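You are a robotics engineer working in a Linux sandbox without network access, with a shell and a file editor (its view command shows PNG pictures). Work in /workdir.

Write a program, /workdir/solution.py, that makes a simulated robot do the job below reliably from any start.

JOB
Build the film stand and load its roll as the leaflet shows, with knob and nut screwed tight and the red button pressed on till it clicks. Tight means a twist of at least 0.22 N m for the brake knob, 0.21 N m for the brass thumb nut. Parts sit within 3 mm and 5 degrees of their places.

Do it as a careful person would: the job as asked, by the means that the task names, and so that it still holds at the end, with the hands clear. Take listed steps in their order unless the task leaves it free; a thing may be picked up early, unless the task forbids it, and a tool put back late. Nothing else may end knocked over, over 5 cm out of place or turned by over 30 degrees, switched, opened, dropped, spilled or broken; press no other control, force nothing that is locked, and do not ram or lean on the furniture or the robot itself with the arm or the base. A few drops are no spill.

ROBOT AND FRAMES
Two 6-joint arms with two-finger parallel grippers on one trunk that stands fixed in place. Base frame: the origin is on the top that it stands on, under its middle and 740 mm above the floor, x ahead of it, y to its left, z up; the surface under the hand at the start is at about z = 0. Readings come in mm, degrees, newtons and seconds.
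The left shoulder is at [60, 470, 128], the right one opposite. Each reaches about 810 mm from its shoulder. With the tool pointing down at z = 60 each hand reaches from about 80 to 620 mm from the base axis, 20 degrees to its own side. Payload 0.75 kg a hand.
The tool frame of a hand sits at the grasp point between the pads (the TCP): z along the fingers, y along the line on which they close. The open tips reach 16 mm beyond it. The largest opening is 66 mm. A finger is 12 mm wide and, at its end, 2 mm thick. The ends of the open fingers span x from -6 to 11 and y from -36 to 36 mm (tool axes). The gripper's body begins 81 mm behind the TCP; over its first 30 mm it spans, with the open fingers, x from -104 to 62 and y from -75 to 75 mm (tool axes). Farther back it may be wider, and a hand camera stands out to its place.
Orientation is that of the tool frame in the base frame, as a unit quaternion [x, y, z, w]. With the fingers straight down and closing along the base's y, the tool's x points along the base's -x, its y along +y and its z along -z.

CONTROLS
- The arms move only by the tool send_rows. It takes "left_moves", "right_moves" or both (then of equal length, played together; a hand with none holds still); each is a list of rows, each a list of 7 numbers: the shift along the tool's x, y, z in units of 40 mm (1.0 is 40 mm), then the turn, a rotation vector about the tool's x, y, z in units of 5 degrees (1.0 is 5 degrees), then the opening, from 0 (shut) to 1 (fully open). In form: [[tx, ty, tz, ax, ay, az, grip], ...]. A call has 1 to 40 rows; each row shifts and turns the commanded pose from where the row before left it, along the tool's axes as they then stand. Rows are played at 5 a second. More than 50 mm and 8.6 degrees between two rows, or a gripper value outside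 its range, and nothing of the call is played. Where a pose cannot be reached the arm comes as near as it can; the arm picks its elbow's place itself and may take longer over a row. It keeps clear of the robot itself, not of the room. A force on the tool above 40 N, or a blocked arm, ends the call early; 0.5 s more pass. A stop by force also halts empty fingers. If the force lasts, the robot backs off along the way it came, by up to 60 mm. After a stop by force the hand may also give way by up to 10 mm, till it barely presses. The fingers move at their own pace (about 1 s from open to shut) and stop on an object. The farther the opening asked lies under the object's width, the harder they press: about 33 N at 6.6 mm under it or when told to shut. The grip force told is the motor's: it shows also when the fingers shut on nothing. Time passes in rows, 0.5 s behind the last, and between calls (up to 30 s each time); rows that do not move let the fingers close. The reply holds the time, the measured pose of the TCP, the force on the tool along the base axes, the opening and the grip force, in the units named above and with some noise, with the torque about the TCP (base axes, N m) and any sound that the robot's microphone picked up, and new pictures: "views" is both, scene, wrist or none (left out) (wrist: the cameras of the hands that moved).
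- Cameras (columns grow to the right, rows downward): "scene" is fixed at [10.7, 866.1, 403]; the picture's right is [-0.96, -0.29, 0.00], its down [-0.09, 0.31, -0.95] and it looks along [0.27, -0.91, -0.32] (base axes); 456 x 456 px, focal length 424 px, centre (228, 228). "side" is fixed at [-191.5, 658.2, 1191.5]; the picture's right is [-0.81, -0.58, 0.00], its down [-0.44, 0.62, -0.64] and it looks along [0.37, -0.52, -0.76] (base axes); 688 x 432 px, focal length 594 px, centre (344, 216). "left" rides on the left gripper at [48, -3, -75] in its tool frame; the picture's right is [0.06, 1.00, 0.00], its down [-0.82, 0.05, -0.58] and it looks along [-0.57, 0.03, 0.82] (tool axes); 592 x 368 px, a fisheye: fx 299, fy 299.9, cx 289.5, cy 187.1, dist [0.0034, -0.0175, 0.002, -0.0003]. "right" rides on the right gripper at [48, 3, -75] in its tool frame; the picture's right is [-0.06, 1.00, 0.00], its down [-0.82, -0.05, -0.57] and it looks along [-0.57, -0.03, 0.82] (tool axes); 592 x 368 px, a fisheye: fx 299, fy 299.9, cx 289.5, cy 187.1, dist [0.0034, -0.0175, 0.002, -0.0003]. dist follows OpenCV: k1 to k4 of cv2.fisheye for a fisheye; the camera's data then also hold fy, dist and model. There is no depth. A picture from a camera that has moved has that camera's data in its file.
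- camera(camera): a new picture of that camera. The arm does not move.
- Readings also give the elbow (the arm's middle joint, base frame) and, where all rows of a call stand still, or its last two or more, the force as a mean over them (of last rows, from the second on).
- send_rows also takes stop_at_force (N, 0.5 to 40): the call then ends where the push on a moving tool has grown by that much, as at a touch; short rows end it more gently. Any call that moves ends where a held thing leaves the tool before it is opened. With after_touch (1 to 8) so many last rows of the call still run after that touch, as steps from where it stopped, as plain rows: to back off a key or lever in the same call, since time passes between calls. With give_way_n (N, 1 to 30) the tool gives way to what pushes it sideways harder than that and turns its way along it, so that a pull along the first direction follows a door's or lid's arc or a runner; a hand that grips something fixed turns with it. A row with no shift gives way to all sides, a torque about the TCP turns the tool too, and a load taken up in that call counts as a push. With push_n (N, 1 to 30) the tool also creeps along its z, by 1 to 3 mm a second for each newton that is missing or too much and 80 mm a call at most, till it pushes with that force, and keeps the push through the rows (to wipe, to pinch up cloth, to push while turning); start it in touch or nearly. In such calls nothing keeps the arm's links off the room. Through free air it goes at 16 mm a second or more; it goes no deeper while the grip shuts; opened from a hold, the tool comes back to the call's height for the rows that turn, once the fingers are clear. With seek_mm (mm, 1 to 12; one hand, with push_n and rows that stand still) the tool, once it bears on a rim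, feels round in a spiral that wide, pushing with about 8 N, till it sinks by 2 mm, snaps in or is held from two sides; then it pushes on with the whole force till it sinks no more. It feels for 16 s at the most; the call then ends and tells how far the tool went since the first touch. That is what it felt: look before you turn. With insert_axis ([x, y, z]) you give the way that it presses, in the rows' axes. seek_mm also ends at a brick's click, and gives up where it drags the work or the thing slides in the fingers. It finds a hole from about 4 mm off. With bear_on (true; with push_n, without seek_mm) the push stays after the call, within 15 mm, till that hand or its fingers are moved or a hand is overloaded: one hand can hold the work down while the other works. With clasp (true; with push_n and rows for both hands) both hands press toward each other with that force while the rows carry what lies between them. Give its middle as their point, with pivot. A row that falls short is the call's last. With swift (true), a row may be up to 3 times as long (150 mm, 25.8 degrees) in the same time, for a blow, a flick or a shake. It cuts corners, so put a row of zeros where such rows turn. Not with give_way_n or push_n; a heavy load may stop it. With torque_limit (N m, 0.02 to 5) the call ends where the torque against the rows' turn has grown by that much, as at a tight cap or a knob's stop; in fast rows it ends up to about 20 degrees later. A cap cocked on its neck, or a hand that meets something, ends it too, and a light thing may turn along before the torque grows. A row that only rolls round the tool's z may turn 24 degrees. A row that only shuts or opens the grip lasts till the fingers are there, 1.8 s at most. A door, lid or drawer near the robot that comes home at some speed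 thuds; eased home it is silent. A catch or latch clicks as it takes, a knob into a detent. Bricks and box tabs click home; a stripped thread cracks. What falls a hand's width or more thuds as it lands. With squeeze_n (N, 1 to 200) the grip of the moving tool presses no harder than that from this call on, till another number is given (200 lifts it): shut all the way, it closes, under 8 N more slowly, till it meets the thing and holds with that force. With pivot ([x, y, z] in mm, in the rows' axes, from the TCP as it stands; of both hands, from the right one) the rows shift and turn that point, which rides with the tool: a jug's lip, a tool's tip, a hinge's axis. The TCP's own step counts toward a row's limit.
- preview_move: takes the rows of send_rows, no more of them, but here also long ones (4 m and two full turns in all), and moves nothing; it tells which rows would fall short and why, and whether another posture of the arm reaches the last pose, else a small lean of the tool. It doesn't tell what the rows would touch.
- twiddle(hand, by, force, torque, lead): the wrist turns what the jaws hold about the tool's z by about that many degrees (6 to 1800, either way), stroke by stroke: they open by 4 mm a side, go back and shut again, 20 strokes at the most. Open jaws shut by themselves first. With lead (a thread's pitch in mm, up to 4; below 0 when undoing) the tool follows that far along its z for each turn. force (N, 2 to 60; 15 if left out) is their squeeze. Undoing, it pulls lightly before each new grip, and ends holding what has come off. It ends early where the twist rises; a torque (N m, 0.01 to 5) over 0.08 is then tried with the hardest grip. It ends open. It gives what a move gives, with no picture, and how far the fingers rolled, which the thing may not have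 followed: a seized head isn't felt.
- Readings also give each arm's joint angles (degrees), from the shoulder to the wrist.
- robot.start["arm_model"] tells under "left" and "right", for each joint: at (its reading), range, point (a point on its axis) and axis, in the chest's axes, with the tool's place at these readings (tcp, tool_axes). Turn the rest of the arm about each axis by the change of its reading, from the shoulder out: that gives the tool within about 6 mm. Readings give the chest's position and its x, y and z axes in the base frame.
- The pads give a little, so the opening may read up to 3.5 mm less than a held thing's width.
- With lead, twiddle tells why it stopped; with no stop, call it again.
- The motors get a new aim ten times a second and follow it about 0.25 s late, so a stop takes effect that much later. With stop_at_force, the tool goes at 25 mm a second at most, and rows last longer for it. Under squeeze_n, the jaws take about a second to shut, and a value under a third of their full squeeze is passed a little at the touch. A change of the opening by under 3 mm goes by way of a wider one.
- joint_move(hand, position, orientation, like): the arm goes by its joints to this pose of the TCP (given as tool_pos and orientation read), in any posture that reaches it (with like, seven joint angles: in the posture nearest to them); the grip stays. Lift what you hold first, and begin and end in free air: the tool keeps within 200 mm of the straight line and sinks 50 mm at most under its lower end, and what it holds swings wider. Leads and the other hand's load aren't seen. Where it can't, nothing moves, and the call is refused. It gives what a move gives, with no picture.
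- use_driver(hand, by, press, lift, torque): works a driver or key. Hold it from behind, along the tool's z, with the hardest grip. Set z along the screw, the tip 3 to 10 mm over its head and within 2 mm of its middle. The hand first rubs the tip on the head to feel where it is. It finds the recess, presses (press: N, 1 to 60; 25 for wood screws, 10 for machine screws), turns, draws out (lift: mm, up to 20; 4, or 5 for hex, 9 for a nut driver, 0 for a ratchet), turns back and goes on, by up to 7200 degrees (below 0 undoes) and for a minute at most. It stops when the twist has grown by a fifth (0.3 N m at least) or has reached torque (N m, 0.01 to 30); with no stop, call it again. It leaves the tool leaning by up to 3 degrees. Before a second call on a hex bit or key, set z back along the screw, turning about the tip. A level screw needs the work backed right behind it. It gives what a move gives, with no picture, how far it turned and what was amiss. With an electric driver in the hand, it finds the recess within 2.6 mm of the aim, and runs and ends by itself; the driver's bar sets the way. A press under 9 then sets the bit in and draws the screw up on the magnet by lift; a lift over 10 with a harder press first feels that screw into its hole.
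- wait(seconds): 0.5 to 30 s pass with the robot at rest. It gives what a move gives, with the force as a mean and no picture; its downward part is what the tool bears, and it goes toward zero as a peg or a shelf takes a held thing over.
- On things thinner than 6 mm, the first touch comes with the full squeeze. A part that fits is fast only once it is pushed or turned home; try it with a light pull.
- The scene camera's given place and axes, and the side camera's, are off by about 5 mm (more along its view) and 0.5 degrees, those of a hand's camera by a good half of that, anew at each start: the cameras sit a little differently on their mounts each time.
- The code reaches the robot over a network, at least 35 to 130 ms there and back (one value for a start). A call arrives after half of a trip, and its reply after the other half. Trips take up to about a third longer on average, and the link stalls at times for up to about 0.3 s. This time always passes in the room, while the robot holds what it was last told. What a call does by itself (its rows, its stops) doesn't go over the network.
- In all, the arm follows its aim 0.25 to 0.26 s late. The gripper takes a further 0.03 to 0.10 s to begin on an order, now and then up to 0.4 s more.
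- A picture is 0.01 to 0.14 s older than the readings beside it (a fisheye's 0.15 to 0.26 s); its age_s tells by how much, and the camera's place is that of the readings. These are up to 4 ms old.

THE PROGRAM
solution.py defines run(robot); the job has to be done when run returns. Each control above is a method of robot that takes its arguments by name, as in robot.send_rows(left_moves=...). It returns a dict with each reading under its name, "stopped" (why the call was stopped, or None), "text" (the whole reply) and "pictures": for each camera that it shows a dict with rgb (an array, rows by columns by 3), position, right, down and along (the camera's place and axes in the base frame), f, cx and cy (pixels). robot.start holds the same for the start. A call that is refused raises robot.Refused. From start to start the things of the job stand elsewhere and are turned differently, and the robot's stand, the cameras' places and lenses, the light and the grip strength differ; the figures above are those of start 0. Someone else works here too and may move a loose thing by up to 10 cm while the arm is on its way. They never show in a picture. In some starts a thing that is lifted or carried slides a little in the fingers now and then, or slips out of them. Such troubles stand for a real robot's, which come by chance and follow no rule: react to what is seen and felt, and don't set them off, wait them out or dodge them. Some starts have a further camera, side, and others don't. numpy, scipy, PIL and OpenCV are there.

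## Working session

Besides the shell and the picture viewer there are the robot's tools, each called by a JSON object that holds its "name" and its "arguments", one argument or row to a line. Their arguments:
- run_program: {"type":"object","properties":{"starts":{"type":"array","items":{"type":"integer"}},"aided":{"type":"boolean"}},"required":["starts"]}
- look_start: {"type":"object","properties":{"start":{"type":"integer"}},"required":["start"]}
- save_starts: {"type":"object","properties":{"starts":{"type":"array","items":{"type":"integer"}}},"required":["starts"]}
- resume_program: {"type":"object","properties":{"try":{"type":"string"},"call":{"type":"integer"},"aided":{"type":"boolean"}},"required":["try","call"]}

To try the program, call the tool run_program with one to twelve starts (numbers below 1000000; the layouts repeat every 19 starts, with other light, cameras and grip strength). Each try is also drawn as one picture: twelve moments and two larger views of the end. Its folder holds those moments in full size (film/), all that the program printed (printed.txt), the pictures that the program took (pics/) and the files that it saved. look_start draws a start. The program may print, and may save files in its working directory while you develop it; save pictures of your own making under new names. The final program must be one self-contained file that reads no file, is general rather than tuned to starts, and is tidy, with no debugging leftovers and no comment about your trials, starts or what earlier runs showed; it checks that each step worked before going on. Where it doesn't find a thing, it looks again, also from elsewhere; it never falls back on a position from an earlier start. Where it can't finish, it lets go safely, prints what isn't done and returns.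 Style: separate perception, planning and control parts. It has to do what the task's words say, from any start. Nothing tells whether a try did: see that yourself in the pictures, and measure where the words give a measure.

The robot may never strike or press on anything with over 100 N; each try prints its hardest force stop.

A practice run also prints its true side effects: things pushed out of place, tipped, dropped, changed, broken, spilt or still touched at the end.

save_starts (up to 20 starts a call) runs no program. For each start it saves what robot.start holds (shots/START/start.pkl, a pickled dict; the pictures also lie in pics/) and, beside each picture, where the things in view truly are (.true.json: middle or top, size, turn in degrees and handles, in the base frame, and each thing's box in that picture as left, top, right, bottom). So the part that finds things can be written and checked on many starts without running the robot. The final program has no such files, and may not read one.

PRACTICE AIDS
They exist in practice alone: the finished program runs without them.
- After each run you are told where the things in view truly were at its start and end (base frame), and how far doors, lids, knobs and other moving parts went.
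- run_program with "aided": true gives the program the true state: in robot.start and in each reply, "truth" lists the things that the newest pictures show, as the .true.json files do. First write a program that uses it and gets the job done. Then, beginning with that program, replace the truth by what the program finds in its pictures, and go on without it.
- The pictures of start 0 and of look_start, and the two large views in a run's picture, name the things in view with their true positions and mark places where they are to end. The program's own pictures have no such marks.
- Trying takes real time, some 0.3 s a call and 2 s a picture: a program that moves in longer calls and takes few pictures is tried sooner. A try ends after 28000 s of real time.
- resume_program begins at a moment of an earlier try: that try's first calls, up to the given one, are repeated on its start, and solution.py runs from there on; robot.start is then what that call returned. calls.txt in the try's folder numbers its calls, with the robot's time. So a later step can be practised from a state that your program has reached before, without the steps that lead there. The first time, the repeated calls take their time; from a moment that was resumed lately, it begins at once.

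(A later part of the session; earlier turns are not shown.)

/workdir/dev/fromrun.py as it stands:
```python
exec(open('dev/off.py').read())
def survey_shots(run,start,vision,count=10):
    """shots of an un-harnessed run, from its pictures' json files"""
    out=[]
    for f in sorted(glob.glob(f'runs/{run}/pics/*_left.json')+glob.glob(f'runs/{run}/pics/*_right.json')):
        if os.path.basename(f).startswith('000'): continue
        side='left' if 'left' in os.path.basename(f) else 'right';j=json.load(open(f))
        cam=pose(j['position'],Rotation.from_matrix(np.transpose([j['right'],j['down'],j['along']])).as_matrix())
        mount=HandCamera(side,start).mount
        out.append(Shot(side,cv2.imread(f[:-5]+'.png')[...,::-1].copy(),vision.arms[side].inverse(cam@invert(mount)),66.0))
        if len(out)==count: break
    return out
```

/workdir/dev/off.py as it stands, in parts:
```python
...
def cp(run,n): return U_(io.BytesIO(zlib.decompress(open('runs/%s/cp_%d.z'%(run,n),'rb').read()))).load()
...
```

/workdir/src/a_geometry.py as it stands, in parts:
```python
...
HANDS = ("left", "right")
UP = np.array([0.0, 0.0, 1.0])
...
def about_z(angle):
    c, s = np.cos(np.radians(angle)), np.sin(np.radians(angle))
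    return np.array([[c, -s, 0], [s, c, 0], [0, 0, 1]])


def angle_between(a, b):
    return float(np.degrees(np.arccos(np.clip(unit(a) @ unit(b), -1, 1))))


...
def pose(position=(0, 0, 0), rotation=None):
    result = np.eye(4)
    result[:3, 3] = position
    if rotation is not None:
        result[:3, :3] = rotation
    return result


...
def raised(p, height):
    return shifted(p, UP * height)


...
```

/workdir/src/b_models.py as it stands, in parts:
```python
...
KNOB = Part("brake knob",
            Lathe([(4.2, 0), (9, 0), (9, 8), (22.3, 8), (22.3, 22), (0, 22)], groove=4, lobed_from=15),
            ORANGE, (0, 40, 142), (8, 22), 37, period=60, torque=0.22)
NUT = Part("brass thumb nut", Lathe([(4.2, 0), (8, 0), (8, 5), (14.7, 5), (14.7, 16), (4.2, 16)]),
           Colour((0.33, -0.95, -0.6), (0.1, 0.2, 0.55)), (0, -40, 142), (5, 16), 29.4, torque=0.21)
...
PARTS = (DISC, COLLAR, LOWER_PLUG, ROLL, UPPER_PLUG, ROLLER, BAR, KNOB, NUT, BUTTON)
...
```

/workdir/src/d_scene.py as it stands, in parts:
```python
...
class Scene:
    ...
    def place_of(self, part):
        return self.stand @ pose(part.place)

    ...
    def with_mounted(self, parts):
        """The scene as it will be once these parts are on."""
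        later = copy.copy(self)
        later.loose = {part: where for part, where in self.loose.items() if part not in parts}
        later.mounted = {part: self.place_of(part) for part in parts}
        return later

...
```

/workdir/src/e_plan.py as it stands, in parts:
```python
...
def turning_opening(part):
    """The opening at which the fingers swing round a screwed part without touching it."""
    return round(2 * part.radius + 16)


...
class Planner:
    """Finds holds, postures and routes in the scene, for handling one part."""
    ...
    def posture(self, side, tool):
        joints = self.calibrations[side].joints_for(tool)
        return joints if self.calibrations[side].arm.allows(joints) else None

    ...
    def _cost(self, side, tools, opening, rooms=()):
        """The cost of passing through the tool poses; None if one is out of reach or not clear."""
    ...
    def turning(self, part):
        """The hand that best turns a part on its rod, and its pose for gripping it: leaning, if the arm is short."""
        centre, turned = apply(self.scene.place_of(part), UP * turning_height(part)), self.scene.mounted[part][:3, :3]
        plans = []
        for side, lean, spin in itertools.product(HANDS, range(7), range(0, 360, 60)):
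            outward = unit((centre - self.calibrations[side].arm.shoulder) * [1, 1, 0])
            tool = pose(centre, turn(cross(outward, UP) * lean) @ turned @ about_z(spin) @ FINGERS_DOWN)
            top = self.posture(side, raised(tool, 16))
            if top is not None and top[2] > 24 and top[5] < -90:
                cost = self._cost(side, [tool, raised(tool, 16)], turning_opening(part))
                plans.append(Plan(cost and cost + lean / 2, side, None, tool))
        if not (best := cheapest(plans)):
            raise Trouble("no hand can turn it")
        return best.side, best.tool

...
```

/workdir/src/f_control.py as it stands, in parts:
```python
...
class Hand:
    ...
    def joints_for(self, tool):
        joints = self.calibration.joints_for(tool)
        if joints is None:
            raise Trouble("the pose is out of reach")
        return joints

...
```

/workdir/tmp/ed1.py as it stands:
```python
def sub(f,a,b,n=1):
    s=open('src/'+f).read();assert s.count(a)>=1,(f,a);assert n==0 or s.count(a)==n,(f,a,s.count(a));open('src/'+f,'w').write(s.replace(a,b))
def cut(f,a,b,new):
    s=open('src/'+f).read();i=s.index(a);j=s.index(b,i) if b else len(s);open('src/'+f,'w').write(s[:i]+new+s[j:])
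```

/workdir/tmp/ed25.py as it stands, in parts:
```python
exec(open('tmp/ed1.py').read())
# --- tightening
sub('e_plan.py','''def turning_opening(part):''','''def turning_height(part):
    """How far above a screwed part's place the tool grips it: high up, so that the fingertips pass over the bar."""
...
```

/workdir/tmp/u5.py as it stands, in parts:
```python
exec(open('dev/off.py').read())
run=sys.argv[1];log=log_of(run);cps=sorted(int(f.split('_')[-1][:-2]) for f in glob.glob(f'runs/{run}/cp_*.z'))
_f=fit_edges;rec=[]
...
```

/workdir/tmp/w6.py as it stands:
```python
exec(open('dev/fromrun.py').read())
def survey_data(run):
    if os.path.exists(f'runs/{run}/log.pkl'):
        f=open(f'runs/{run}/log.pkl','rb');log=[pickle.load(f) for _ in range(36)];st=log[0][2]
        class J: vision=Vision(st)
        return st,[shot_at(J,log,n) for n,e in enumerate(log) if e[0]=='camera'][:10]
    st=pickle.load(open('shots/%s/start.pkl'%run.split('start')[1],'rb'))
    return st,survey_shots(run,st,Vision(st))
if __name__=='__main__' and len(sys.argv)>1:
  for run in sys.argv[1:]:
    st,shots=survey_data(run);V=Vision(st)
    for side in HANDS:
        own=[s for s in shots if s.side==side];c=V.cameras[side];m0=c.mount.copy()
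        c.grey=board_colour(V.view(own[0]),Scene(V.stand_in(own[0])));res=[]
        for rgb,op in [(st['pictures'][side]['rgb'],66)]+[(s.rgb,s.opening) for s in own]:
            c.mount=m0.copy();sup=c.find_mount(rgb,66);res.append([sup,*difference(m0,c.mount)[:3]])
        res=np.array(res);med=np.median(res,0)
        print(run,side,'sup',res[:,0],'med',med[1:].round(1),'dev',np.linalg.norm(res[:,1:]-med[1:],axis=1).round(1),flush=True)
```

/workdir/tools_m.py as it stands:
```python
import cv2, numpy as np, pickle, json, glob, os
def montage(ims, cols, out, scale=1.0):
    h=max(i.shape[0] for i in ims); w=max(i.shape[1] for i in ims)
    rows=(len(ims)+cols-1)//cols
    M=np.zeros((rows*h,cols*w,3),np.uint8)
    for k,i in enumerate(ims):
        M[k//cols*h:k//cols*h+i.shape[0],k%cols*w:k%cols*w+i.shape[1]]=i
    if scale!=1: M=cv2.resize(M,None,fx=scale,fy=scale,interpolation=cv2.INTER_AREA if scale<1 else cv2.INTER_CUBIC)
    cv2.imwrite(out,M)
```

```bash
cd /workdir && cat src/g_job.py; cat dev/harness.py
```

```text
# ======================================================================================
# The job
# ======================================================================================

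class Handler:
    """Moves the hands about the bench: to look for parts, to take them and to set them down."""
    # Positions of the left hand, and its yaw and pitch at the lookouts. The right hand's are mirrored.
    PARKING = (330, 450, 260)
    STAND_LOOKOUTS = (((330, 110, 270), -50, 0), ((250, 110, 280), -50, -10),
                      ((400, 150, 250), -40, 10), ((300, 30, 280), -70, 0))
    LOOKOUTS = (((170, 190, 270), -10, -15), ((290, 230, 270), 0, -15),
                ((400, 230, 260), 0, -10), ((490, 250, 220), 10, 0))
    MOST_LOOKS = 14

    def __init__(self, robot):
        self.link, self.vision, self.scene = Link(robot), Vision(robot.start), None
        self.hands = {side: Hand(self.link, side, self.vision) for side in HANDS}
        self.parked = set()

    def planner(self, part=None, roominess=1.0):
        return Planner(self.scene, self.vision.calibrations, part, roominess)

    def _travel(self, hand, tool):
        end = hand.joints_for(tool)
        if self.scene is None:
            hand.travel([end])
        else:
            opening = round(max(hand.width, hand.opening))
            hand.travel(self.planner().route(hand.side, hand.joints, end, opening, hand.load))

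    def go(self, hand, tool):
        """Take the hand to a pose by a clear route, once the other hand is out of the way."""
        for other in self.hands.values():
            if other is not hand:
                self.park(other)
        self.parked.discard(hand.side)
        self._travel(hand, tool)

    def park(self, hand):
        if hand.side not in self.parked:
            self._travel(hand, on_side(hand.side, self.PARKING))
            self.parked.add(hand.side)

    def look(self, hand):
        return self.vision.see(hand.shoot(), self.scene, hand.load)

    def look_round(self, spots, weights, part=None):
        """Views of the spots, each from where the weighty ones that have shown least so far show best."""
        visited = []
        while True:
            side, tool, shown = self.planner(part).lookout(self.vision.cameras, spots, weights, visited[-2:])
            visited.append(tool)
            self.hands[side].opening = FULL_OPENING
            self.go(self.hands[side], tool)
            yield self.look(self.hands[side])
            weights = weights * (1 - 0.85 * shown)

    def _shoot_from(self, hand, lookout):
        self.go(hand, on_side(hand.side, *lookout))
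        return hand.shoot()

    def _find_stand(self):
        """Set up the scene by a round of shots with each hand; gives those shots and their views."""
        for first in self.STAND_LOOKOUTS:
            series = [[self._shoot_from(hand, lookout) for lookout in (first, *self.LOOKOUTS)]
                      for hand in self.hands.values()]
            try:
                self.scene, views = self.vision.first_scene(series)
                return sum(series, []), views
            except Trouble as trouble:
                print(f"stand: {trouble}")
        raise Trouble("the stand is nowhere to be seen")

    def survey(self):
        """Find the stand and the parts."""
        shots, views = self._find_stand()
        find_parts(PARTS, views, self.scene)
        spots = self.scene.work_area()
        shown = [self.vision.cameras[shot.side].would_show(self.vision.tool_in(shot), spots, self.scene.parts())
                 for shot in shots]
        self._search(PARTS, spots, np.prod(1 - 0.85 * np.array(shown), axis=0), self.scene.stand[:3, 3], reach=350)

    def _search(self, parts, spots, weights, centre, reach):
        """Look round till the parts are found, most of all within reach of the centre."""
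        near = np.exp(-0.5 * (np.linalg.norm((spots - centre)[:, :2], axis=1) / reach) ** 2)
        views = self.look_round(spots, weights * (0.02 + near))
        for _ in range(self.MOST_LOOKS):
            if all(part in self.scene.loose for part in parts):
                return
            find_parts(parts, [next(views)], self.scene)

    def search(self, part):
        """Look for a part that is lost, beginning where it was last seen."""
        spots, centre = self.scene.work_area(), self.scene.last_seen.get(part, self.scene.stand[:3, 3])
        self._search([part], spots, np.ones(len(spots)), centre, reach=80)
        if part not in self.scene.loose:
            self.scene.absences.clear()
            raise Trouble("it is nowhere to be seen")

    def close_in(self, part, plan):
        """Look at the part from where the plan goes in. Gives the plan fitted to it; None if it has to be made anew."""
        hand, expected = self.hands[plan.side], self.scene.loose[part]
        hand.opening = FULL_OPENING
        self.go(hand, hover_over(plan.tool))
        view = self.look(hand)
        sighting = sight_again(part, view, self.scene)
        if sighting.support < Sighting.CREDIBLE:
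            self.scene.absences.append((part, part.middle(expected)))
            self.scene.failed_picks.append(plan.tool)
            self.scene.forget(part)
            find_parts([part], [view], self.scene)
            return None
        self.scene.loose[part] = sighting.pose
        tool = follow(part, plan.tool, expected, sighting.pose)
        change = max(np.linalg.norm(part.middle(sighting.pose) - part.middle(expected)),
                     np.linalg.norm(difference(plan.tool, tool)[3:]))
        planner = self.planner(part, 0.8 * plan.roominess)
        if change < 2.5 or (change < 10 and planner.pick_cost(plan.side, plan.load, tool) is not None):
            return replace(plan, tool=tool)
        self.scene.failed_picks.append(plan.tool)
        return None

    def grip(self, plan):
        """Go in from the hover and close on the part."""
        hand, part = self.hands[plan.side], plan.load.part
        hand.opening = self.planner(part, plan.roominess).pick_opening(plan.load)
        hand.glide(plan.tool @ pose(-UP * 30), learn=True)
        hand.glide(plan.tool @ pose(-UP * 12), pace=6, learn=True)
        hand.glide(plan.tool, pace=4)
        if distance(hand.tool, plan.tool) > 3:
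            hand.settle(plan.tool, PAD_MIDDLE, sideways=3, upright=2, tries=3)
        if distance(hand.tool, plan.tool) > 5:
            raise Trouble("the fingers do not get round it")
        load = replace(plan.load, pose=invert(hand.tool) @ plan.tool @ plan.load.pose)
        load.pose[1, 3] -= part.middle(load.pose)[1]
        hand.set_opening(0)
        if not -4.5 < hand.width - load.width < (7 if part is KNOB else 2):
            raise Trouble("the fingers did not close on it")
        hand.load = load
        self.scene.forget(part)
        return hand

    def inspect_load(self, hand):
        """See how the part sits in the fingers; tells whether it could be made out."""
        view = self.look(hand)
        load, support = fit_load(hand.load, view, hand.tool, self.scene.rods())
        made_out = support > (0.48 if load.sits_like(hand.load) else 0.58)
        if made_out:
            hand.load = load
        return made_out

    @staticmethod
    def release(hand):
        """Let go. The button is let go while the hand still bears on it, as easing off first can pull it up."""
        part, opening, hand.load = hand.load.part, hand.load.opening(Planner.RELEASE_PLAY), None
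        if part is not BUTTON:
            hand.relax()
        hand.set_opening(opening)

    def set_down(self, hand, where):
        part = hand.load.part
        self.go(hand, raised(hand.load.tool_for(where), 35))
        self.inspect_load(hand)
        goal = follow(part, hand.tool, hand.held, where)
        hand.glide(raised(goal, 14), learn=True)
        hand.glide(goal, pace=3, push=3)
        self.release(hand)
        self.scene.loose[part] = where
        hand.glide(hover_over(goal))

    def back_off(self, hand):
        """Draw the hand up out of whatever it is in; a part that it holds comes off its rod."""
        height = 45.0
        if hand.load and self.scene.ground(hand.held[:3, 3]) == PLATE_TOP:
            height = hand.load.part.place[2] + entry_height(hand.load.part) + Planner.OVER_ROD - hand.held[2, 3]
        elif not hand.load and hand.opening < hand.width + 3:
            hand.set_opening(min(FULL_OPENING, hand.width + 12))
        hand.relax()
        for rise in np.arange(height, 0, -10):
            if self.planner().posture(hand.side, raised(hand.tool, rise)) is not None:
                hand.glide(raised(hand.tool, rise))
                break


class Job(Handler):
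    """Builds the stand, part by part."""
    MOST_STEPS, MOST_TROUBLES, MOST_STROKES = 60, 14, 14
    SIGHT_ERROR = 3.0
    FREE_TWIST, RISING_TWIST, BEARING = 0.08, 0.14, 12.0
    # By how much the mean of so many of the highest twists has to pass a part's mark, for the readings' noise.
    TWIST_MARGINS = {1: 0.24, 2: 0.13, 4: 0.07}

    def __init__(self, robot):
        super().__init__(robot)
        self.checked, self.tight = set(), set()

    def build(self):
        self.survey()
        for part in PARTS:
            if not self.stays_in_reach(part):
                self.persist(part, self.move_aside, self.stays_in_reach)
        for part in PARTS:
            self.persist(part, self.advance, self.is_done)

    def persist(self, part, take_step, is_reached):
        """Take steps with a part till the aim is reached, setting things right after each trouble."""
        troubles = 0
        for _ in range(self.MOST_STEPS):
            try:
                if any(hand.load for hand in self.hands.values()):
                    raise Trouble("a hand is not free")
                take_step(part)
            except Trouble as trouble:
                print(f"{part.name}: {trouble}")
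                troubles += 1
                self.recover()
            if is_reached(part):
                return
            if troubles == self.MOST_TROUBLES:
                break
        raise Trouble(f"no way on was found with the {part.name}")

    def recover(self):
        """Get the hands free and empty."""
        for hand in self.hands.values():
            for _ in range(0 if hand.side in self.parked else 3):
                try:
                    self.free(hand)
                    break
                except Trouble as trouble:
                    print(f"{hand.side} hand: {trouble}")

    def free(self, hand):
        if hand.load and hand.has_lost_load:
            part, held, hand.load = hand.load.part, hand.held, None
            self.scene.last_seen[part] = part.middle(held)
            if np.hypot(*(held - self.scene.place_of(part))[:2, 3]) < 20:
                self.scene.mounted[part] = self.scene.place_of(part)
        self.back_off(hand)
        if hand.load:
            self.set_down(hand, self.planner(hand.load.part).resting_place(hand.side, hand.load))

    def stays_in_reach(self, part):
        """False if the part lies so near the stand that it can be taken now, but not once those before it are on."""
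        where = self.scene.loose.get(part)
        if where is None or distance(where, self.scene.stand) > 160:
            return True
        later = Planner(self.scene.with_mounted(PARTS[:PARTS.index(part)]), self.vision.calibrations, part)
        return later.can_take(where) or not self.planner(part).can_take(where)

    def move_aside(self, part):
        if not (plan := self.planner(part).by_stopover(self.scene.loose[part])):
            raise Trouble("there is no way to move it aside")
        self.carry(part, plan)

    def is_done(self, part):
        if part not in self.checked or self.scene.height_on_rod(part) > 1:
            return False
        return self.link.has_clicked if part is BUTTON else part in self.tight or not part.torque

    def advance(self, part):
        """Take the next step with the part, by where it is now."""
        if part in self.scene.loose:
            self.carry(part, self.plan_for(part))
        elif part not in self.scene.mounted:
            self.search(part)
        elif part not in self.checked:
            self.check(part)
        elif part.torque:
            self.screw(part)
        else:
            self.push_home(part)

    def plan_for(self, part):
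        """The best plan for a loose part. Failing one, it is looked at anew, and the hand makes do with less room."""
        for roominess in Planner.ROOMINESS:
            planner, where = self.planner(part, roominess), self.scene.loose[part]
            if plan := planner.direct(where) or planner.by_stopover(where):
                return replace(plan, roominess=roominess)
            self.scene.forget(part)
            spots = apply(where, part.skin)
            find_parts([part], list(itertools.islice(self.look_round(spots, np.ones(len(spots))), 2)), self.scene)
            if part not in self.scene.loose:
                self.scene.absences.append((part, part.middle(where)))
                raise Trouble("it is not where it seemed to be")
        self.scene.absences.append((part, part.middle(self.scene.loose[part])))
        self.scene.forget(part)
        raise Trouble("there is no way to take it")

    def carry(self, part, plan):
        """Take a loose part to its rod, or to its stopover."""
        try:
            if fitted := self.close_in(part, plan):
                hand = self.grip(fitted)
                hand.glide(raised(hand.tool, 40))
                if plan.stopover is None:
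                    self.mount(hand)
                else:
                    self.set_down(hand, plan.stopover)
        except Trouble:
            self.scene.failed_picks.append(plan.tool)
            raise

    def line_up(self, hand):
        """Hold the load over its rod. Gives the choice of its place, and the tool's pose that would put it there."""
        part = hand.load.part
        for _ in range(3):
            before = hand.load
            choices = (self.planner(part, roominess).mount(hand.side, before) for roominess in Planner.ROOMINESS[:2])
            if not (choice := next(filter(None, choices), None)):
                raise Trouble("it cannot be put on as it is held")
            self.go(hand, raised(before.tool_for(choice.where), entry_height(part) + Planner.OVER_ROD))
            if not self.inspect_load(hand):
                raise Trouble("it does not show in the fingers")
            if hand.load.sits_like(before):
                break
        return choice, follow(part, hand.tool, hand.held, choice.where)

    @staticmethod
    def get_past(hand, goal, height):
        """Lower the load past a height above its place, feeling for the way if it catches; tells whether it did."""
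        def is_past():
            return hand.held[2, 3] < hand.load.part.place[2] + height - 3.5

        if not is_past():
            hand.glide(raised(goal, height - 12), pace=3, start=raised(goal, height + 7))
        if not is_past():
            hand.glide(raised(goal, height + 3))
            hand.seek(force=6, reach=5)
        return is_past()

    def enter(self, hand, goal):
        """Bring the load over its rod and into its close fit; tells whether it went in."""
        part, foot = hand.load.part, hand.load.pose[:3, 3]
        over, heights = raised(goal, entry_height(part) + 7), catch_heights(part)
        hand.settle(over, foot, sideways=0.7)
        if heights[0] < entry_height(part):
            hand.glide(raised(goal, heights[0] + 17), pace=6, start=over)
            hand.settle(raised(goal, heights[0] + 7), foot, sideways=0.9, tries=3, hemmed_in=True)
        return all(self.get_past(hand, goal, height) for height in heights)

    def set_on(self, hand, goal, tolerance):
        """Set a fastener on the end of its rod; tells whether it is seen to sit squarely over that end."""
        part = hand.load.part
        over = raised(goal, entry_height(part) + 7)
        hand.settle(over, hand.load.pose[:3, 3], sideways=0.6, upright=3, tries=6)
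        hand.glide(raised(goal, max(rest_height(part) - 4, 0)), pace=3, start=over)
        hand.bear_down(8)
        self.inspect_load(hand)
        x, y, z = (hand.held - self.scene.place_of(part))[:3, 3]
        on_rim = max(z - entry_height(part), -4) + 0.7 * np.hypot(x, y) > tolerance
        return not on_rim and angle_between(hand.held[:3, 2], UP) < 7

    def seat(self, hand, goal, drop):
        """Bring the load as far down as the fingers can, let go and draw up. The button is pressed till it clicks."""
        part = hand.load.part
        if part is BUTTON:
            for force in range(14, 45, 6):
                if not self.link.has_clicked:
                    hand.bear_down(force)
        elif not part.torque:
            hand.glide(raised(goal, drop), pace=6)
            if not drop:
                hand.glide(raised(goal, -1), push=6)
        self.scene.mounted[part] = raised(self.scene.place_of(part), rest_height(part))
        self.release(hand)
        hand.glide(raised(goal, entry_height(part) + Planner.OVER_ROD), pace=12)

    def mount(self, hand):
        """Put the load on its rod."""
        self.link.sounds.clear()
        for attempt in range(4):
            choice, goal = self.line_up(hand)
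            is_on = self.set_on(hand, goal, 0.5 * attempt) if hand.load.part in FASTENERS else self.enter(hand, goal)
            if is_on:
                self.seat(hand, goal, choice.drop)
                return
            self.back_off(hand)
        raise Trouble("it does not go onto its rod")

    def check(self, part):
        """See whether the part is on its rod, and how high: from where the hand is, then from elsewhere."""
        spots = apply(self.scene.mounted[part], part.skin * [1.3, 1.3, 1])
        here = (self.look(hand) for hand in self.hands.values() if hand.side not in self.parked)
        for view in itertools.islice(itertools.chain(here, self.look_round(spots, np.ones(len(spots)), part)), 4):
            if (off := find_on_rod(part, view, self.scene)) is not None:
                height, spin = off[2] if off[2] > self.SIGHT_ERROR else 0, off[5] if part is KNOB else 0
                self.scene.mounted[part] = self.scene.place_of(part) @ pose(UP * height, about_z(spin))
                self.checked.add(part)
                return
        self.scene.forget(part)
        self.tight.discard(part)
        raise Trouble("it does not show on its rod")

    def push_home(self, part):
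        """Take hold of a part that has not gone home on its rod, and push it down."""
        self.checked.discard(part)
        plan = self.planner(part).direct(self.scene.mounted[part])
        if not plan:
            raise Trouble("it has not gone home, and the fingers cannot get at it")
        drop = self.planner(part).mount(plan.side, plan.load).drop
        goal = raised(plan.tool, -self.scene.height_on_rod(part))
        self.hands[plan.side].opening = FULL_OPENING
        self.go(self.hands[plan.side], hover_over(plan.tool))
        self.look(self.hands[plan.side])
        self.seat(self.grip(plan), goal, drop)

    def take_hold(self, hand, part, axis):
        """Turn the open hand back by whole lobes of the knob, and grip the part where it is seen. Gives its height."""
        hand.roll(-KNOB.period * ((hand.joints[5] + 160) // KNOB.period), pace=24)
        off = find_on_rod(part, self.look(hand), self.scene)
        off = np.zeros(6) if off is None else off
        centre = apply(self.scene.place_of(part), (*off[:2], turning_height(part)))
        tool = pose(centre, swing(hand.tool[:3, 2], axis) @ hand.tool[:3, :3])
        hand.settle(tool, (0, 0, 0), sideways=0.9, upright=2.5, tries=5)
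        hand.set_opening(0)
        if hand.width < part.width - 4:
            raise Trouble("the fingers did not close on it")
        return off[2]

    def holds_squarely(self, hand, part):
        """Whether the fingers are round the part and well over the bar, so that any twist is that of the thread."""
        x, y, z = (hand.tool - self.scene.place_of(part))[:3, 3]
        return hand.width > part.width - 4 and np.hypot(x, y) < 6 and z - FINGER_TIP > 3.5

    def tight_twist(self, part, twists):
        """The twist that the part has taken, if the readings show it to be well over the mark; else None."""
        for count, margin in self.TWIST_MARGINS.items():
            if (twist := sum(sorted(twists)[-count:]) / count) > part.torque + margin:
                return twist
        return None

    def stroke(self, hand, part, pace, twists):
        """Turn on till the part is tight, the wrist is at its end or the hold is lost, adding to the twists read.

        It is turned at one go while it runs free, else in small steps. The hand bears down all the while,
        which keeps the stand from turning along.
        """
        hand.bear_down(self.BEARING)
        for _ in range(30):
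            twist = hand.twist_on(5)
            if not self.holds_squarely(hand, part):
                return
            twists.append(twist)
            if self.tight_twist(part, twists) or hand.joints[5] > 152:
                return
            runs_free = max(twists[-3:]) < self.FREE_TWIST
            if runs_free and hand.roll(153 - hand.joints[5], pace, torque_limit=self.RISING_TWIST)["stopped"]:
                hand.bear_down(self.BEARING)

    def screw(self, part):
        """Run a part down its thread stroke by stroke, till it is tight."""
        side, tool = self.planner().turning(part)
        hand, twists = self.hands[side], []
        self.checked.discard(part)
        self.tight.discard(part)
        hand.opening = turning_opening(part)
        self.go(hand, raised(tool, 10))
        for _ in range(self.MOST_STROKES):
            height = self.take_hold(hand, part, tool[:3, 2])
            self.stroke(hand, part, 16 if height > 2 else 9, twists)
            hand.relax()
            hand.set_opening(turning_opening(part))
            hand.glide(raised(hand.tool, 10))
            if twist := self.tight_twist(part, twists):
                print(f"{part.name}: tightened with a twist of {twist:.2f} N m")
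                self.tight.add(part)
                return
        raise Trouble("it does not get tight")

    def stand_clear(self):
        """Put down whatever is held, and take the hands away."""
        if any(hand.load for hand in self.hands.values()):
            self.recover()
        for hand in self.hands.values():
            try:
                if hand.load:
                    self.release(hand)
                self.park(hand)
            except Trouble as trouble:
                print(f"The {hand.side} hand could not be parked: {trouble}")


def run(robot):
    job = Job(robot)
    try:
        job.build()
        print("The film stand is built and loaded.")
    except Exception as trouble:  # Whatever ends the job, the hands let go safely.
        print(f"Stopped: {trouble}. Not done:", ", ".join(part.name for part in PARTS if not job.is_done(part)))
    job.stand_clear()
import pickle,io,time,traceback,os,zlib
np.set_printoptions(precision=1,suppress=True,linewidth=190)
TN={'film roll':'bundling film roll','red button':'film catch button'}
def tname(p): return TN.get(p.name,p.name)
LOG=open('trace.txt','w')
def say(*a): print(*a,file=LOG,flush=True)
class Spy:
    def __init__(s,robot): s._r=robot;s.start=robot.start;s.Refused=robot.Refused;s.n=0;s.truth={};s.f=open('log.pkl','wb');s.put('start',{},robot.start)
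    def put(s,*e): pickle.dump(e,s.f);s.f.flush()
    def __getattr__(s,name):
        def f(**kw):
            r=getattr(s._r,name)(**kw);s.n+=1;s.put(name,kw,r)
            for t in r.get('truth') or []: s.truth[t['name']]=t
            if r.get('stopped') or r.get('heard'): say('   [%d %s stopped: %s heard: %s]'%(s.n,name,r['stopped'],r.get('heard')))
            return r
        return f
class P_(pickle.Pickler):
    def persistent_id(s,o):
        if isinstance(o,Part): return ('part',o.name)
        if isinstance(o,Spy): return ('robot',)
        if isinstance(o,type) and globals().get(o.__name__) is o and o.__module__==Part.__module__: return ('cls',o.__name__)
    def reducer_override(s,o):
        if not isinstance(o,type) and type(o).__module__==Part.__module__ and not isinstance(o,(Part,Spy)) and hasattr(o,'__dict__'):
            import copyreg
            return (copyreg._reconstructor,(type(o),object,None),{k:v for k,v in o.__dict__.items() if k!='_free_round'})
        return NotImplemented
class U_(pickle.Unpickler):
    def persistent_load(s,k):
        return {'part':lambda:next(p for p in PARTS if p.name==k[1]),'robot':lambda:s.robot,'cls':lambda:globals()[k[1]]}[k[0]]()
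def checkpoint(job,tag=''):
    n=job.link.robot.n;b=io.BytesIO();keep=[(c.lens,c.lens.sight) for c in job.vision.cameras.values()]
    for l,_ in keep: l.sight=None
    P_(b).dump(job);open('cp_%d.z'%n,'wb').write(zlib.compress(b.getvalue(),1))
    for l,v in keep: l.sight=v
    say('CP',n,tag,'t',job.link.reading['clock'],'cpu %.0f'%time.process_time(),time.strftime('%H:%M:%S'))
def restore(spy,run,n):
    u=U_(io.BytesIO(zlib.decompress(open('/workdir/runs/%s/cp_%d.z'%(run,n),'rb').read())));u.robot=spy;job=u.load();spy.n=n
    if 'clock' in spy.start: job.link.reading=spy.start
    JOB[0]=job;return job
def truth_of(part):
    t=JOB[0].link.robot.truth.get(tname(part));return t and (t['centre'],t['tilt'],t['yaw'])
def note(r): return [l for l in r['text'].splitlines() if not l.startswith(('left','right','chest','clock'))]
JOB=[None]
def N(): return 'n%d'%JOB[0].link.robot.n if JOB[0] else ''
def trace(cls,name,show,before=None):
    raw=cls[name] if isinstance(cls,dict) else cls.__dict__[name];f=raw.__func__ if isinstance(raw,staticmethod) else raw
    def g(*a,**k):
        if before: before(*a,**k)
        r=f(*a,**k);t=show(r,*a,**k) if show else None
        if t is not None: say('  ',name,N(),t)
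        return r
    if isinstance(cls,dict): cls[name]=g
    else: setattr(cls,name,staticmethod(g) if isinstance(raw,staticmethod) else g)
def off(hand): return hand.held[:3,3]-apply(JOB[0].scene.stand,hand.load.part.place)
def F(hand): return np.array(hand.link.reading[hand.side+'_wrist_force'])
def where_(p,sc): return '%s %s t%.0f'%(p.name,p.middle(sc.loose[p]),angle_between(sc.loose[p][:3,2],UP)) if p in sc.loose else p.name+' MISSING'
def hold_(l): return 'b%.0f h%.0f'%(np.degrees(np.arctan2(l.pose[0,2],-l.pose[2,2])),apply(invert(l.pose),PAD_MIDDLE)[2])
trace(Job,'__init__',None,lambda s,r:JOB.__setitem__(0,s))
trace(Hand,'settle',lambda r,s,*a,**k:'miss %s'%r)
trace(Hand,'seek',lambda r,s,*a,**k:'%s %s'%(off(s),note(r)[:1]))
trace(Hand,'twist_on',lambda r,s,a:'%.2f q6 %.0f w %.1f at %s Fz %.0f'%(r,s.joints[5],s.width,s.tool[:3,3]-JOB[0].scene.stand[:3,3],F(s)[2]))
trace(Job,'get_past',lambda r,h,g,z:'%s off %s fit %.1f F %s'%(r,off(h),z,F(h)))
trace(Job,'set_on',lambda r,s,h,g,t:'%s off %s tilt %.1f F %s'%(r,off(h),angle_between(h.held[:3,2],UP),F(h)))
trace(Hand,'bear_down',lambda r,s,f:None if f==12 else '%d z %.1f F %s'%(f,s.tool[2,3],F(s)))
trace(Handler,'release',None,lambda h:say('   release',N(),off(h),F(h)))
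trace(Handler,'grip',lambda r,s,p:'w %.1f/%.1f miss %s'%(r.width,p.load.width,r.tool[:3,3]-p.tool[:3,3]))
trace(Handler,'close_in',lambda r,s,p,plan:'%s %s true %s'%('ok' if r else 'REPLAN',where_(p,s.scene),truth_of(p)),lambda s,p,plan:say('   plan',plan.side,hold_(plan.load),'c%.1f'%plan.cost,'' if plan.stopover is None else 'STOP %s'%plan.stopover[:3,3]))
trace(globals(),'fit_load',lambda r,l,v,t,sc:'%.2f %s moved %s true %s'%(r[1],hold_(r[0]),difference(l.pose,r[0].pose),truth_of(l.part)))
trace(globals(),'find_on_rod',lambda r,p,v,sc:'%s true %s'%(None if r is None else r[[0,1,2,5]],truth_of(p)))
trace(globals(),'find_pushed_stand',lambda r,v,sc,h:None if r is None else 'STAND MOVED %s'%difference(sc.board,r))
trace(Hand,'set_opening',lambda r,s,o:'w %.1f at %s'%(s.width,s.tool[:3,3]-JOB[0].scene.stand[:3,3]) if o==0 and s.tool[2,3]>150 else None)
trace(globals(),'find_parts',lambda r,ps,v,sc:'; '.join(where_(p,sc) for p in ps))
for step_ in ('advance','move_aside'): trace(Job,step_,None,lambda s,p,step_=step_:checkpoint(s,step_+' '+p.name))
trace(Job,'recover',None,lambda s:say('RECOVER',N(),traceback.format_exc().splitlines()[-1]))
real_run=run
def run(robot):
    spy=Spy(robot)
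    try: experiment(spy) if 'experiment' in globals() else real_run(spy)
    except Exception: print(traceback.format_exc()[-1200:]);say(traceback.format_exc())
    import resource;say('END',N(),'cpu %.0f'%time.process_time(),'MB',resource.getrusage(0).ru_maxrss//1024,time.strftime('%H:%M:%S'))
```

```bash
cd /workdir && awk 'length>120 {print FILENAME": "FNR}' src/*.py; cat dev/off.py; cat tmp/v9.py; ls runs | tail -50; nproc; free -g
```

```text
import sys,pickle,json,glob,time,os,io,zlib; sys.path[:0]=['.']
from tools_m import montage
for _f in sorted(glob.glob('/workdir/src/*.py')): exec(compile(open(_f).read(),_f,'exec'))
np.set_printoptions(precision=2,suppress=True,linewidth=170)
def log_of(run):
    f=open(f'runs/{run}/log.pkl','rb');out=[]
    while True:
        try: out.append(pickle.load(f))
        except EOFError: return out
class U_(pickle.Unpickler):
    def persistent_load(s,k):
        return {'part':lambda:next(p for p in PARTS if p.name==k[1]),'robot':lambda:None,'cls':lambda:globals()[k[1]]}[k[0]]()
def cp(run,n): return U_(io.BytesIO(zlib.decompress(open('runs/%s/cp_%d.z'%(run,n),'rb').read()))).load()
def draw(view,bodies,centre=None,size=70,zoom=5,gamma=1):
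    im=view.rgb[...,::-1].copy()
    if gamma!=1: im=(255*(im/255.)**gamma).astype(np.uint8)
    u0=np.zeros(2)
    if centre is not None:
        u0=view.pixels(np.array(centre,float)).round()-size//2;M=np.float32([[zoom,0,-zoom*u0[0]+(zoom-1)/2],[0,zoom,-zoom*u0[1]+(zoom-1)/2]])
        im=cv2.warpAffine(im,M,(size*zoom,size*zoom),flags=cv2.INTER_CUBIC)
    else: zoom=1
    for b in bodies:
        e=b.outline(view.eye);e=e[view.shows(view.pixels(e.points))]
        for q,s in zip(view.pixels(e.points),e.silhouette): cv2.circle(im,tuple(np.clip((q-u0)*zoom+(zoom-1)/2,-9,9999).round().astype(int).tolist()),1 if zoom>1 else 0,(0,255,255) if s else (255,0,255),-1)
    return cv2.rotate(im,cv2.ROTATE_180)
def shot_at(job,log,n):
    name,kw,r=log[n];assert name=='camera',name;side=kw['camera'];read=r if 'clock' in r else log[n-1][2]
    return Shot(side,r['pictures'][side]['rgb'],job.vision.arms[side].joints_of(read),read[side+'_width'])
exec(open('tmp/w6.py').read().split("if __name__")[0])
TN={'film roll':'bundling film roll','red button':'film catch button'}
for run in sys.argv[1:]:
    st,shots=survey_data(run);V=Vision(st);truth={}
    if os.path.exists(f'runs/{run}/log.pkl'):
        f=open(f'runs/{run}/log.pkl','rb');truth={t['name']:t for _ in range(36) for t in pickle.load(f)[2].get('truth') or []}
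    if not truth: truth={t['name']:t for f in glob.glob('shots/%s/pics/*.true.json'%run.split('start')[1]) for t in json.load(open(f))['things']}
    t0=time.time();n=[0];_r=register
    def register(*a,_r=_r):
        f=_r(*a);n.append(0 if f is None else f.support);return f
    sc,views=V.first_scene([shots[:5],shots[5:]]);register=_r;find_parts(PARTS,views,sc);o=[]
    off=np.array(truth['film stand base']['centre'])[:2]-sc.stand[:2,3] if 'film stand base' in truth else np.zeros(2)
    for p in PARTS:
        t=truth.get(TN.get(p.name,p.name))
        if t is None: o.append(p.name+' no truth');continue
        if p not in sc.loose: o.append('%s MISSING %s t%d'%(p.name,t['centre'],t['tilt']));continue
        w=sc.loose[p];d=p.middle(w)-t['centre']+np.r_[off,0];tl=angle_between(w[:3,2],UP)
        if np.linalg.norm(d)>5 or abs(tl-t['tilt'])>4: o.append('%s d%s t%.0f/%d'%(p.name,d.round(),tl,t['tilt']))
    print(run,'%.0fs'%(time.time()-t0),'off',off.round(),'sup',' '.join('%d'%(100*x) for x in n[1:11]),'; '.join(o),flush=True)
023_start22
023_start23
023_start24
023_start25
023_start26
029_start10
030_start24
030_start27
030_start28
030_start29
030_start30
030_start31
030_start32
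030_start33
030_start34
030_start35
030_start36
030_start37
031_start28
032_start28
033_start38
033_start39
033_start40
033_start41
033_start42
033_start43
033_start44
033_start45
033_start46
033_start47
033_start48
033_start49
034_start50
034_start51
034_start52
034_start53
034_start54
034_start55
034_start56
034_start57
034_start58
034_start59
034_start60
034_start61
035_start38
035_start52
035_start55
035_start56
036_start56
037_start38
2
               total        used        free      shared  buff/cache   available
Mem:               3           0           3           0           0           3
Swap:              0           0           0
```

```bash
cd /workdir && cat > tmp/t1.py <<'E'
exec(open('dev/off.py').read())
import glob,re
for run in sorted(glob.glob('runs/030_*')+glob.glob('runs/035_*')+glob.glob('runs/023_*')):
    run=run[5:]
    cps=sorted(int(re.findall(r'cp_(\d+)',f)[0]) for f in glob.glob(f'runs/{run}/cp_*.z'))
    if not cps: continue
    try: job=cp(run,cps[-1])
    except Exception as e: print(run,'ERR',e);continue
    sc=job.scene
    o=[]
    for part in (KNOB,NUT):
        s=sc.with_mounted(PARTS[:PARTS.index(part)+1])
        for spin in ((0,20,40) if part is KNOB else (0,)):
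            s.mounted[part]=s.place_of(part)@pose(UP*6,about_z(spin))
            try:
                side,tool=Planner(s,job.vision.calibrations).turning(part)
                o.append('%s lean %.0f q3 %.0f'%(side,angle_between(tool[:3,2],-UP),job.vision.calibrations[side].joints_for(raised(tool,16))[2]))
            except Trouble as t: o.append('FAIL')
    print(run,sc.stand[:2,3].round(),o,flush=True)
E
python3 tmp/t1.py
```

```text
030_start24 [352.  -1.] ['left lean 0 q3 44', 'left lean 0 q3 44', 'left lean 0 q3 44', 'right lean 0 q3 48']
030_start27 [355.   1.] ['left lean 0 q3 43', 'left lean 0 q3 44', 'left lean 0 q3 44', 'right lean 0 q3 46']
030_start28 [352.   4.] ['left lean 0 q3 46', 'left lean 0 q3 46', 'left lean 0 q3 47', 'right lean 0 q3 44']
030_start29 [355.  -1.] ['left lean 0 q3 41', 'left lean 0 q3 41', 'left lean 0 q3 42', 'right lean 0 q3 45']
030_start30 [309.  -2.] ['left lean 0 q3 54', 'left lean 0 q3 54', 'left lean 0 q3 54', 'right lean 0 q3 59']
030_start31 [404.  -4.] ['left lean 4 q3 26', 'left lean 4 q3 27', 'left lean 4 q3 26', 'right lean 1 q3 27']
030_start32 [405.   0.] ['left lean 2 q3 28', 'left lean 2 q3 28', 'left lean 2 q3 28', 'right lean 2 q3 28']
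030_start33 [354.   1.] ['left lean 0 q3 44', 'left lean 0 q3 44', 'left lean 0 q3 44', 'right lean 0 q3 46']
030_start34 [352.   6.] ['left lean 0 q3 47', 'left lean 0 q3 47', 'left lean 0 q3 47', 'right lean 0 q3 45']
030_start35 [359.  -2.] ['left lean 0 q3 40', 'left lean 0 q3 40', 'left lean 0 q3 40', 'right lean 0 q3 45']
030_start36 [401.   3.] ['left lean 2 q3 27', 'left lean 2 q3 28', 'left lean 2 q3 26', 'right lean 2 q3 26']
030_start37 [412.  -6.] ['left lean 6 q3 27', 'left lean 6 q3 28', 'left lean 6 q3 28', 'right lean 3 q3 28']
035_start38 [405.   1.] ['left lean 3 q3 28', 'left lean 3 q3 29', 'left lean 2 q3 25', 'right lean 3 q3 28']
035_start52 [354.   0.] ['left lean 0 q3 44', 'left lean 0 q3 44', 'left lean 0 q3 44', 'right lean 0 q3 46']
035_start55 [402.   4.] ['left lean 2 q3 28', 'left lean 2 q3 28', 'left lean 2 q3 27', 'right lean 2 q3 26']
035_start56 [412.  -6.] ['left lean 6 q3 28', 'left lean 6 q3 28', 'left lean 6 q3 28', 'right lean 2 q3 27']
```

```bash
cd /workdir && cat tmp/w6.py | head -30; (python3 tmp/v9.py 030_start24 030_start27 030_start28 030_start29 030_start30 030_start31 030_start32 > tmp/v9a.txt 2>&1 &) ; python3 tmp/v9.py 030_start33 030_start34 030_start35 030_start36 030_start37 035_start38 035_start52 035_start55 035_start56; cat tmp/v9a.txt
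```

```text
exec(open('dev/fromrun.py').read())
def survey_data(run):
    if os.path.exists(f'runs/{run}/log.pkl'):
        f=open(f'runs/{run}/log.pkl','rb');log=[pickle.load(f) for _ in range(36)];st=log[0][2]
        class J: vision=Vision(st)
        return st,[shot_at(J,log,n) for n,e in enumerate(log) if e[0]=='camera'][:10]
    st=pickle.load(open('shots/%s/start.pkl'%run.split('start')[1],'rb'))
    return st,survey_shots(run,st,Vision(st))
if __name__=='__main__' and len(sys.argv)>1:
  for run in sys.argv[1:]:
    st,shots=survey_data(run);V=Vision(st)
    for side in HANDS:
        own=[s for s in shots if s.side==side];c=V.cameras[side];m0=c.mount.copy()
        c.grey=board_colour(V.view(own[0]),Scene(V.stand_in(own[0])));res=[]
        for rgb,op in [(st['pictures'][side]['rgb'],66)]+[(s.rgb,s.opening) for s in own]:
            c.mount=m0.copy();sup=c.find_mount(rgb,66);res.append([sup,*difference(m0,c.mount)[:3]])
        res=np.array(res);med=np.median(res,0)
        print(run,side,'sup',res[:,0],'med',med[1:].round(1),'dev',np.linalg.norm(res[:,1:]-med[1:],axis=1).round(1),flush=True)
030_start33 55s off [-1. -1.] sup 94 83 80 87 100 94 81 86 92 100 
030_start34 55s off [ 1. -6.] sup 89 83 70 87 99 92 85 86 86 100 
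030_start35 18s off [-6.  2.] sup 85 94 78 86 100 89 80 84 86 79 collar d[-5.  3. -0.] t0/0; red button d[ 5. -0. -1.] t0/0
030_start36 34s off [ 2. -3.] sup 85 80 91 89 94 87 74 87 80 0 
030_start37 57s off [-9.  6.] sup 79 79 76 82 85 85 71 84 84 92 brake disc d[ 6.  3. -1.] t23/26; lower core plug d[ 7. -1. -2.] t3/0; upper core plug d[-7.  1.  0.] t27/27; brake knob d[6. 1. 2.] t89/90
035_start38 27s off [-2. -1.] sup 83 87 80 83 90 86 69 85 86 85 
035_start52 30s off [-1. -0.] sup 95 82 82 85 100 94 79 88 92 100 lower core plug MISSING [161.0, 205.0, 18.0] t15
035_start55 33s off [ 1. -4.] sup 87 92 89 88 94 88 83 88 88 94 
035_start56 55s off [-9.  6.] sup 80 78 78 86 85 86 77 88 85 92 brake disc d[ 6.  3. -1.] t23/26; lower core plug d[ 6. -1. -2.] t3/0; upper core plug d[-6.  0.  0.] t27/27; brake knob d[6. 1. 2.] t89/90
030_start24 40s off [1. 1.] sup 95 93 85 87 100 93 86 83 91 98 
030_start27 18s off [-2. -1.] sup 96 83 78 84 100 93 86 88 87 100 
030_start28 39s off [ 1. -4.] sup 87 93 77 89 100 91 80 79 84 91 
030_start29 34s off [-2.  1.] sup 92 86 80 83 100 91 83 85 92 81 brake knob d[ 0. -1. -3.] t0/36
030_start30 31s off [-6.  2.] sup 92 82 82 88 0 92 82 87 99 0 
030_start31 33s off [-1.  4.] sup 81 86 94 83 94 85 84 87 84 92 brake disc d[ 4.  1. -3.] t7/0
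030_start32 37s off [-2. -0.] sup 93 92 88 87 100 91 86 95 91 100 
```

```bash
cd /workdir && cp -r src bak/src_9 && cat > tmp/ed26.py <<'E'
exec(open('tmp/ed1.py').read())
sub('e_plan.py','itertools.product(HANDS, range(7), range(0, 360, 60))','itertools.product(HANDS, range(11), range(0, 360, 60))')
sub('e_plan.py','''            top = self.posture(side, raised(tool, 16))
            if top is not None and top[2] > 24 and top[5] < -90:
                cost = self._cost(side, [tool, raised(tool, 16)], turning_opening(part))''','''            top = self.posture(side, raised(tool, 12))
            if top is not None and top[2] > 23 and top[5] < -90:
                cost = self._cost(side, [tool, raised(tool, 12)], turning_opening(part))''')
E
python3 tmp/ed26.py && python3 tmp/t1.py | grep -v "lean 0 q3 [45].'\]"; cat tmp/z3.py tmp/z6.py; cat dev/x_knob.py dev/x_slide.py | head -60
```

```text
030_start31 [404.  -4.] ['left lean 3 q3 20', 'left lean 3 q3 21', 'left lean 3 q3 20', 'right lean 0 q3 21']
030_start32 [405.   0.] ['left lean 1 q3 24', 'left lean 1 q3 23', 'left lean 1 q3 23', 'right lean 1 q3 23']
030_start36 [401.   3.] ['left lean 1 q3 21', 'left lean 1 q3 23', 'left lean 1 q3 20', 'right lean 1 q3 20']
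030_start37 [412.  -6.] ['left lean 5 q3 21', 'left lean 5 q3 22', 'left lean 5 q3 22', 'right lean 2 q3 23']
035_start38 [405.   1.] ['left lean 2 q3 23', 'left lean 2 q3 24', 'left lean 2 q3 25', 'right lean 2 q3 24']
035_start55 [402.   4.] ['left lean 1 q3 23', 'left lean 1 q3 24', 'left lean 1 q3 22', 'right lean 1 q3 20']
035_start56 [412.  -6.] ['left lean 5 q3 22', 'left lean 5 q3 22', 'left lean 5 q3 23', 'right lean 1 q3 22']
import re,glob,sys,numpy as np
for d in sorted(glob.glob(f'runs/{sys.argv[1]}_start*')):
    tr=open(d+'/trace.txt').read()
    out=[]
    for name in ('brake knob','thumb nut'):
        secs=[s for s in re.split(r'(?=^CP )',tr,flags=re.M) if re.match(r'CP \d+ advance .*'+name,s) and 'twist_on' in s]
        if not secs: out.append('-');continue
        tw=[float(x) for x in re.findall(r'twist_on n\d+ (\S+)',secs[-1])]
        free=[t for t in tw if t<0.14]
        out.append('%s free %.2f±%.2f last %s'%(name[-4:],np.mean(free),np.std(free),' '.join('%.2f'%t for t in tw[-6:])))
    print(d[5:],' | '.join(out))
import re,glob,sys,numpy as np
for name in ('brake knob','thumb nut'):
  G=[];E=[];fin=[]
  for d in sorted(glob.glob('runs/030_start*')+glob.glob('runs/035_start*')+glob.glob('runs/022_start*')):
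    tr=open(d+'/trace.txt').read()
    secs=[s for s in re.split(r'(?=^CP )',tr,flags=re.M) if re.match(r'CP \d+ advance .*'+name,s) and 'twist_on' in s]
    for s in secs:
        for st in re.split(r'(?=   set_opening)',s)[1:]:
            z=[float(x) for x in re.findall(r'at \[ *\S+ +\S+ +([\d.]+) *\]',st)]
            if len(z)>1: G.append(z[0]);E.append(min(z))
        w=[float(x) for x in re.findall(r'twist_on .* w (\S+)',st)]
        tw=re.findall(r'twist_on n\d+ (\S+)',st)
        fin.append('%s z%.1f w%.1f>%.1f t%s'%(d[5:],z[-1],w[0],w[-1],tw[-1]))
  G,E=np.array(G),np.array(E)
  print(name,len(G),'grip',np.percentile(G,[0,5,50,95,100]).round(1),'end',np.percentile(E,[0,5,50,95,100]).round(1),'creep',np.percentile(G-E,[0,5,50,95,100]).round(1))
  print('  '+'\n  '.join(fin))
import numpy as np, re
def run(robot):
    s=robot.start
    side=min(('left','right'),key=lambda h:abs(s[h+'_tool_pos'][2]-165))
    def rep(tag,r):
        T={x['name']:x for x in r.get('truth') or []}
        print(tag,'z',r[side+'_tool_pos'][2],'q6',r[side+'_joint angles'][6],'w',r[side+'_width'],'T',r[side+'_wrist_torque'][2],r.get('stopped'),r.get('heard'),[(T[k]['centre'][2],T[k]['yaw']) for k in ('brake knob','brass thumb nut','bridge bar') if k in T])
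    rep('start',s)
    for k in range(16):
        rep('roll',robot.send_rows(**{side+'_moves':[[0,0,0,0,0,0.5,0]]*2+[[0]*7]*2},views='scene' if k%3==0 else 'none'))

ROWS=[[-0.017573691516033562, -0.00768899654409978, 0.24282832890175854, 0.00654374906244678, 0.055646206867171234, 0.012403512050382806, 0.0], [0.002700307080485942, 0.009756907948050753, 0.14873767636995652, -0.0001995694279383016, -0.004658815569895338, -0.014201205134175157, 0.0], [0.0027588302392658193, 0.009877653672042186, 0.14873953703298143, -0.0004596305393209232, -0.004676422707640099, -0.013925434197445801, 0.0], [0.00281829333722996, 0.00998761223927005, 0.14874150796193603, -0.0007026848439044068, -0.0046930531063426924, -0.013669045553939056, 0.0], [0.0028785819210895625, 0.010087918535261763, 0.1487434863395997, -0.0009308528609392526, -0.004708810338423745, -0.013428770721444352, 0.0], [0.0029395976849997396, 0.010179495279911067, 0.14874538759412417, -0.001145830307540753, -0.004723776594057792, -0.013201992061906481, 0.0], [0.0030012545510743394, 0.010263101901362148, 0.1487471414596122, -0.0013489880720158926, -0.004738017626236244, -0.012986586272482706, 0.0], [0.017858600881874055, 0.028634597205473254, 0.432078056059645, -0.05573057834768619, 0.23691929091529174, -0.02553744554241357, 0.0], [0.0031262519026810766, 0.01040851084223533, 0.14874972607813958, -0.0017121996778681828, -0.00476186698379495, -0.012583759740303947, 0.0], [-0.005261493480784196, 0.04917643733201231, 0.14858364387294182, -0.09072963756203058, -0.024164453464188194, 0.001563969850763011, 0.0], [0.0035762799208697515, 0.0092629211066253, 0.14881235057927178, -0.0017907397412880374, -0.004655572069299436, -0.10257989604154383, 0.0], [0.0035677908176765527, 0.009334918936673375, 0.14881223725673962, -0.0019044581273949418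, -0.004670873582708563, -0.010429203092149925, 0.0], [0.00363390405923667, 0.009373971240418656, 0.14881170793103743, -0.0020306190953465466, -0.004678652969845374, -0.010282170075484614, 0.0], [0.0037000913754987154, 0.009408699651186226, 0.14881074514327822, -0.002150826271953013, -0.004686056886943855, -0.010138276848177231, 0.0], [0.0, 0.0, 0.0, 0.0, 0.0, 0.0, 0.0]]

def experiment(spy):
    def rep(tag,r):
        t=spy.truth.get('lower core plug')
        say(tag,r['clock'],r['left_tool_pos'],r['left_wrist_force'],r['left_width'],t and (t['centre'],t['tilt'],t['yaw']),note(r)[:2])
    rep('down',spy.send_rows(left_moves=ROWS[0:2]+[[0]*7],views='wrist'))
    rep('up',spy.send_rows(left_moves=[[0,0,-10/40,0,0,0,0]]*2+[[0]*7],views='wrist'))
    rep('seek',spy.send_rows(left_moves=[[0]*7]*2,push_n=6,seek_mm=5,insert_axis=[0,0,1],views='wrist'))
```

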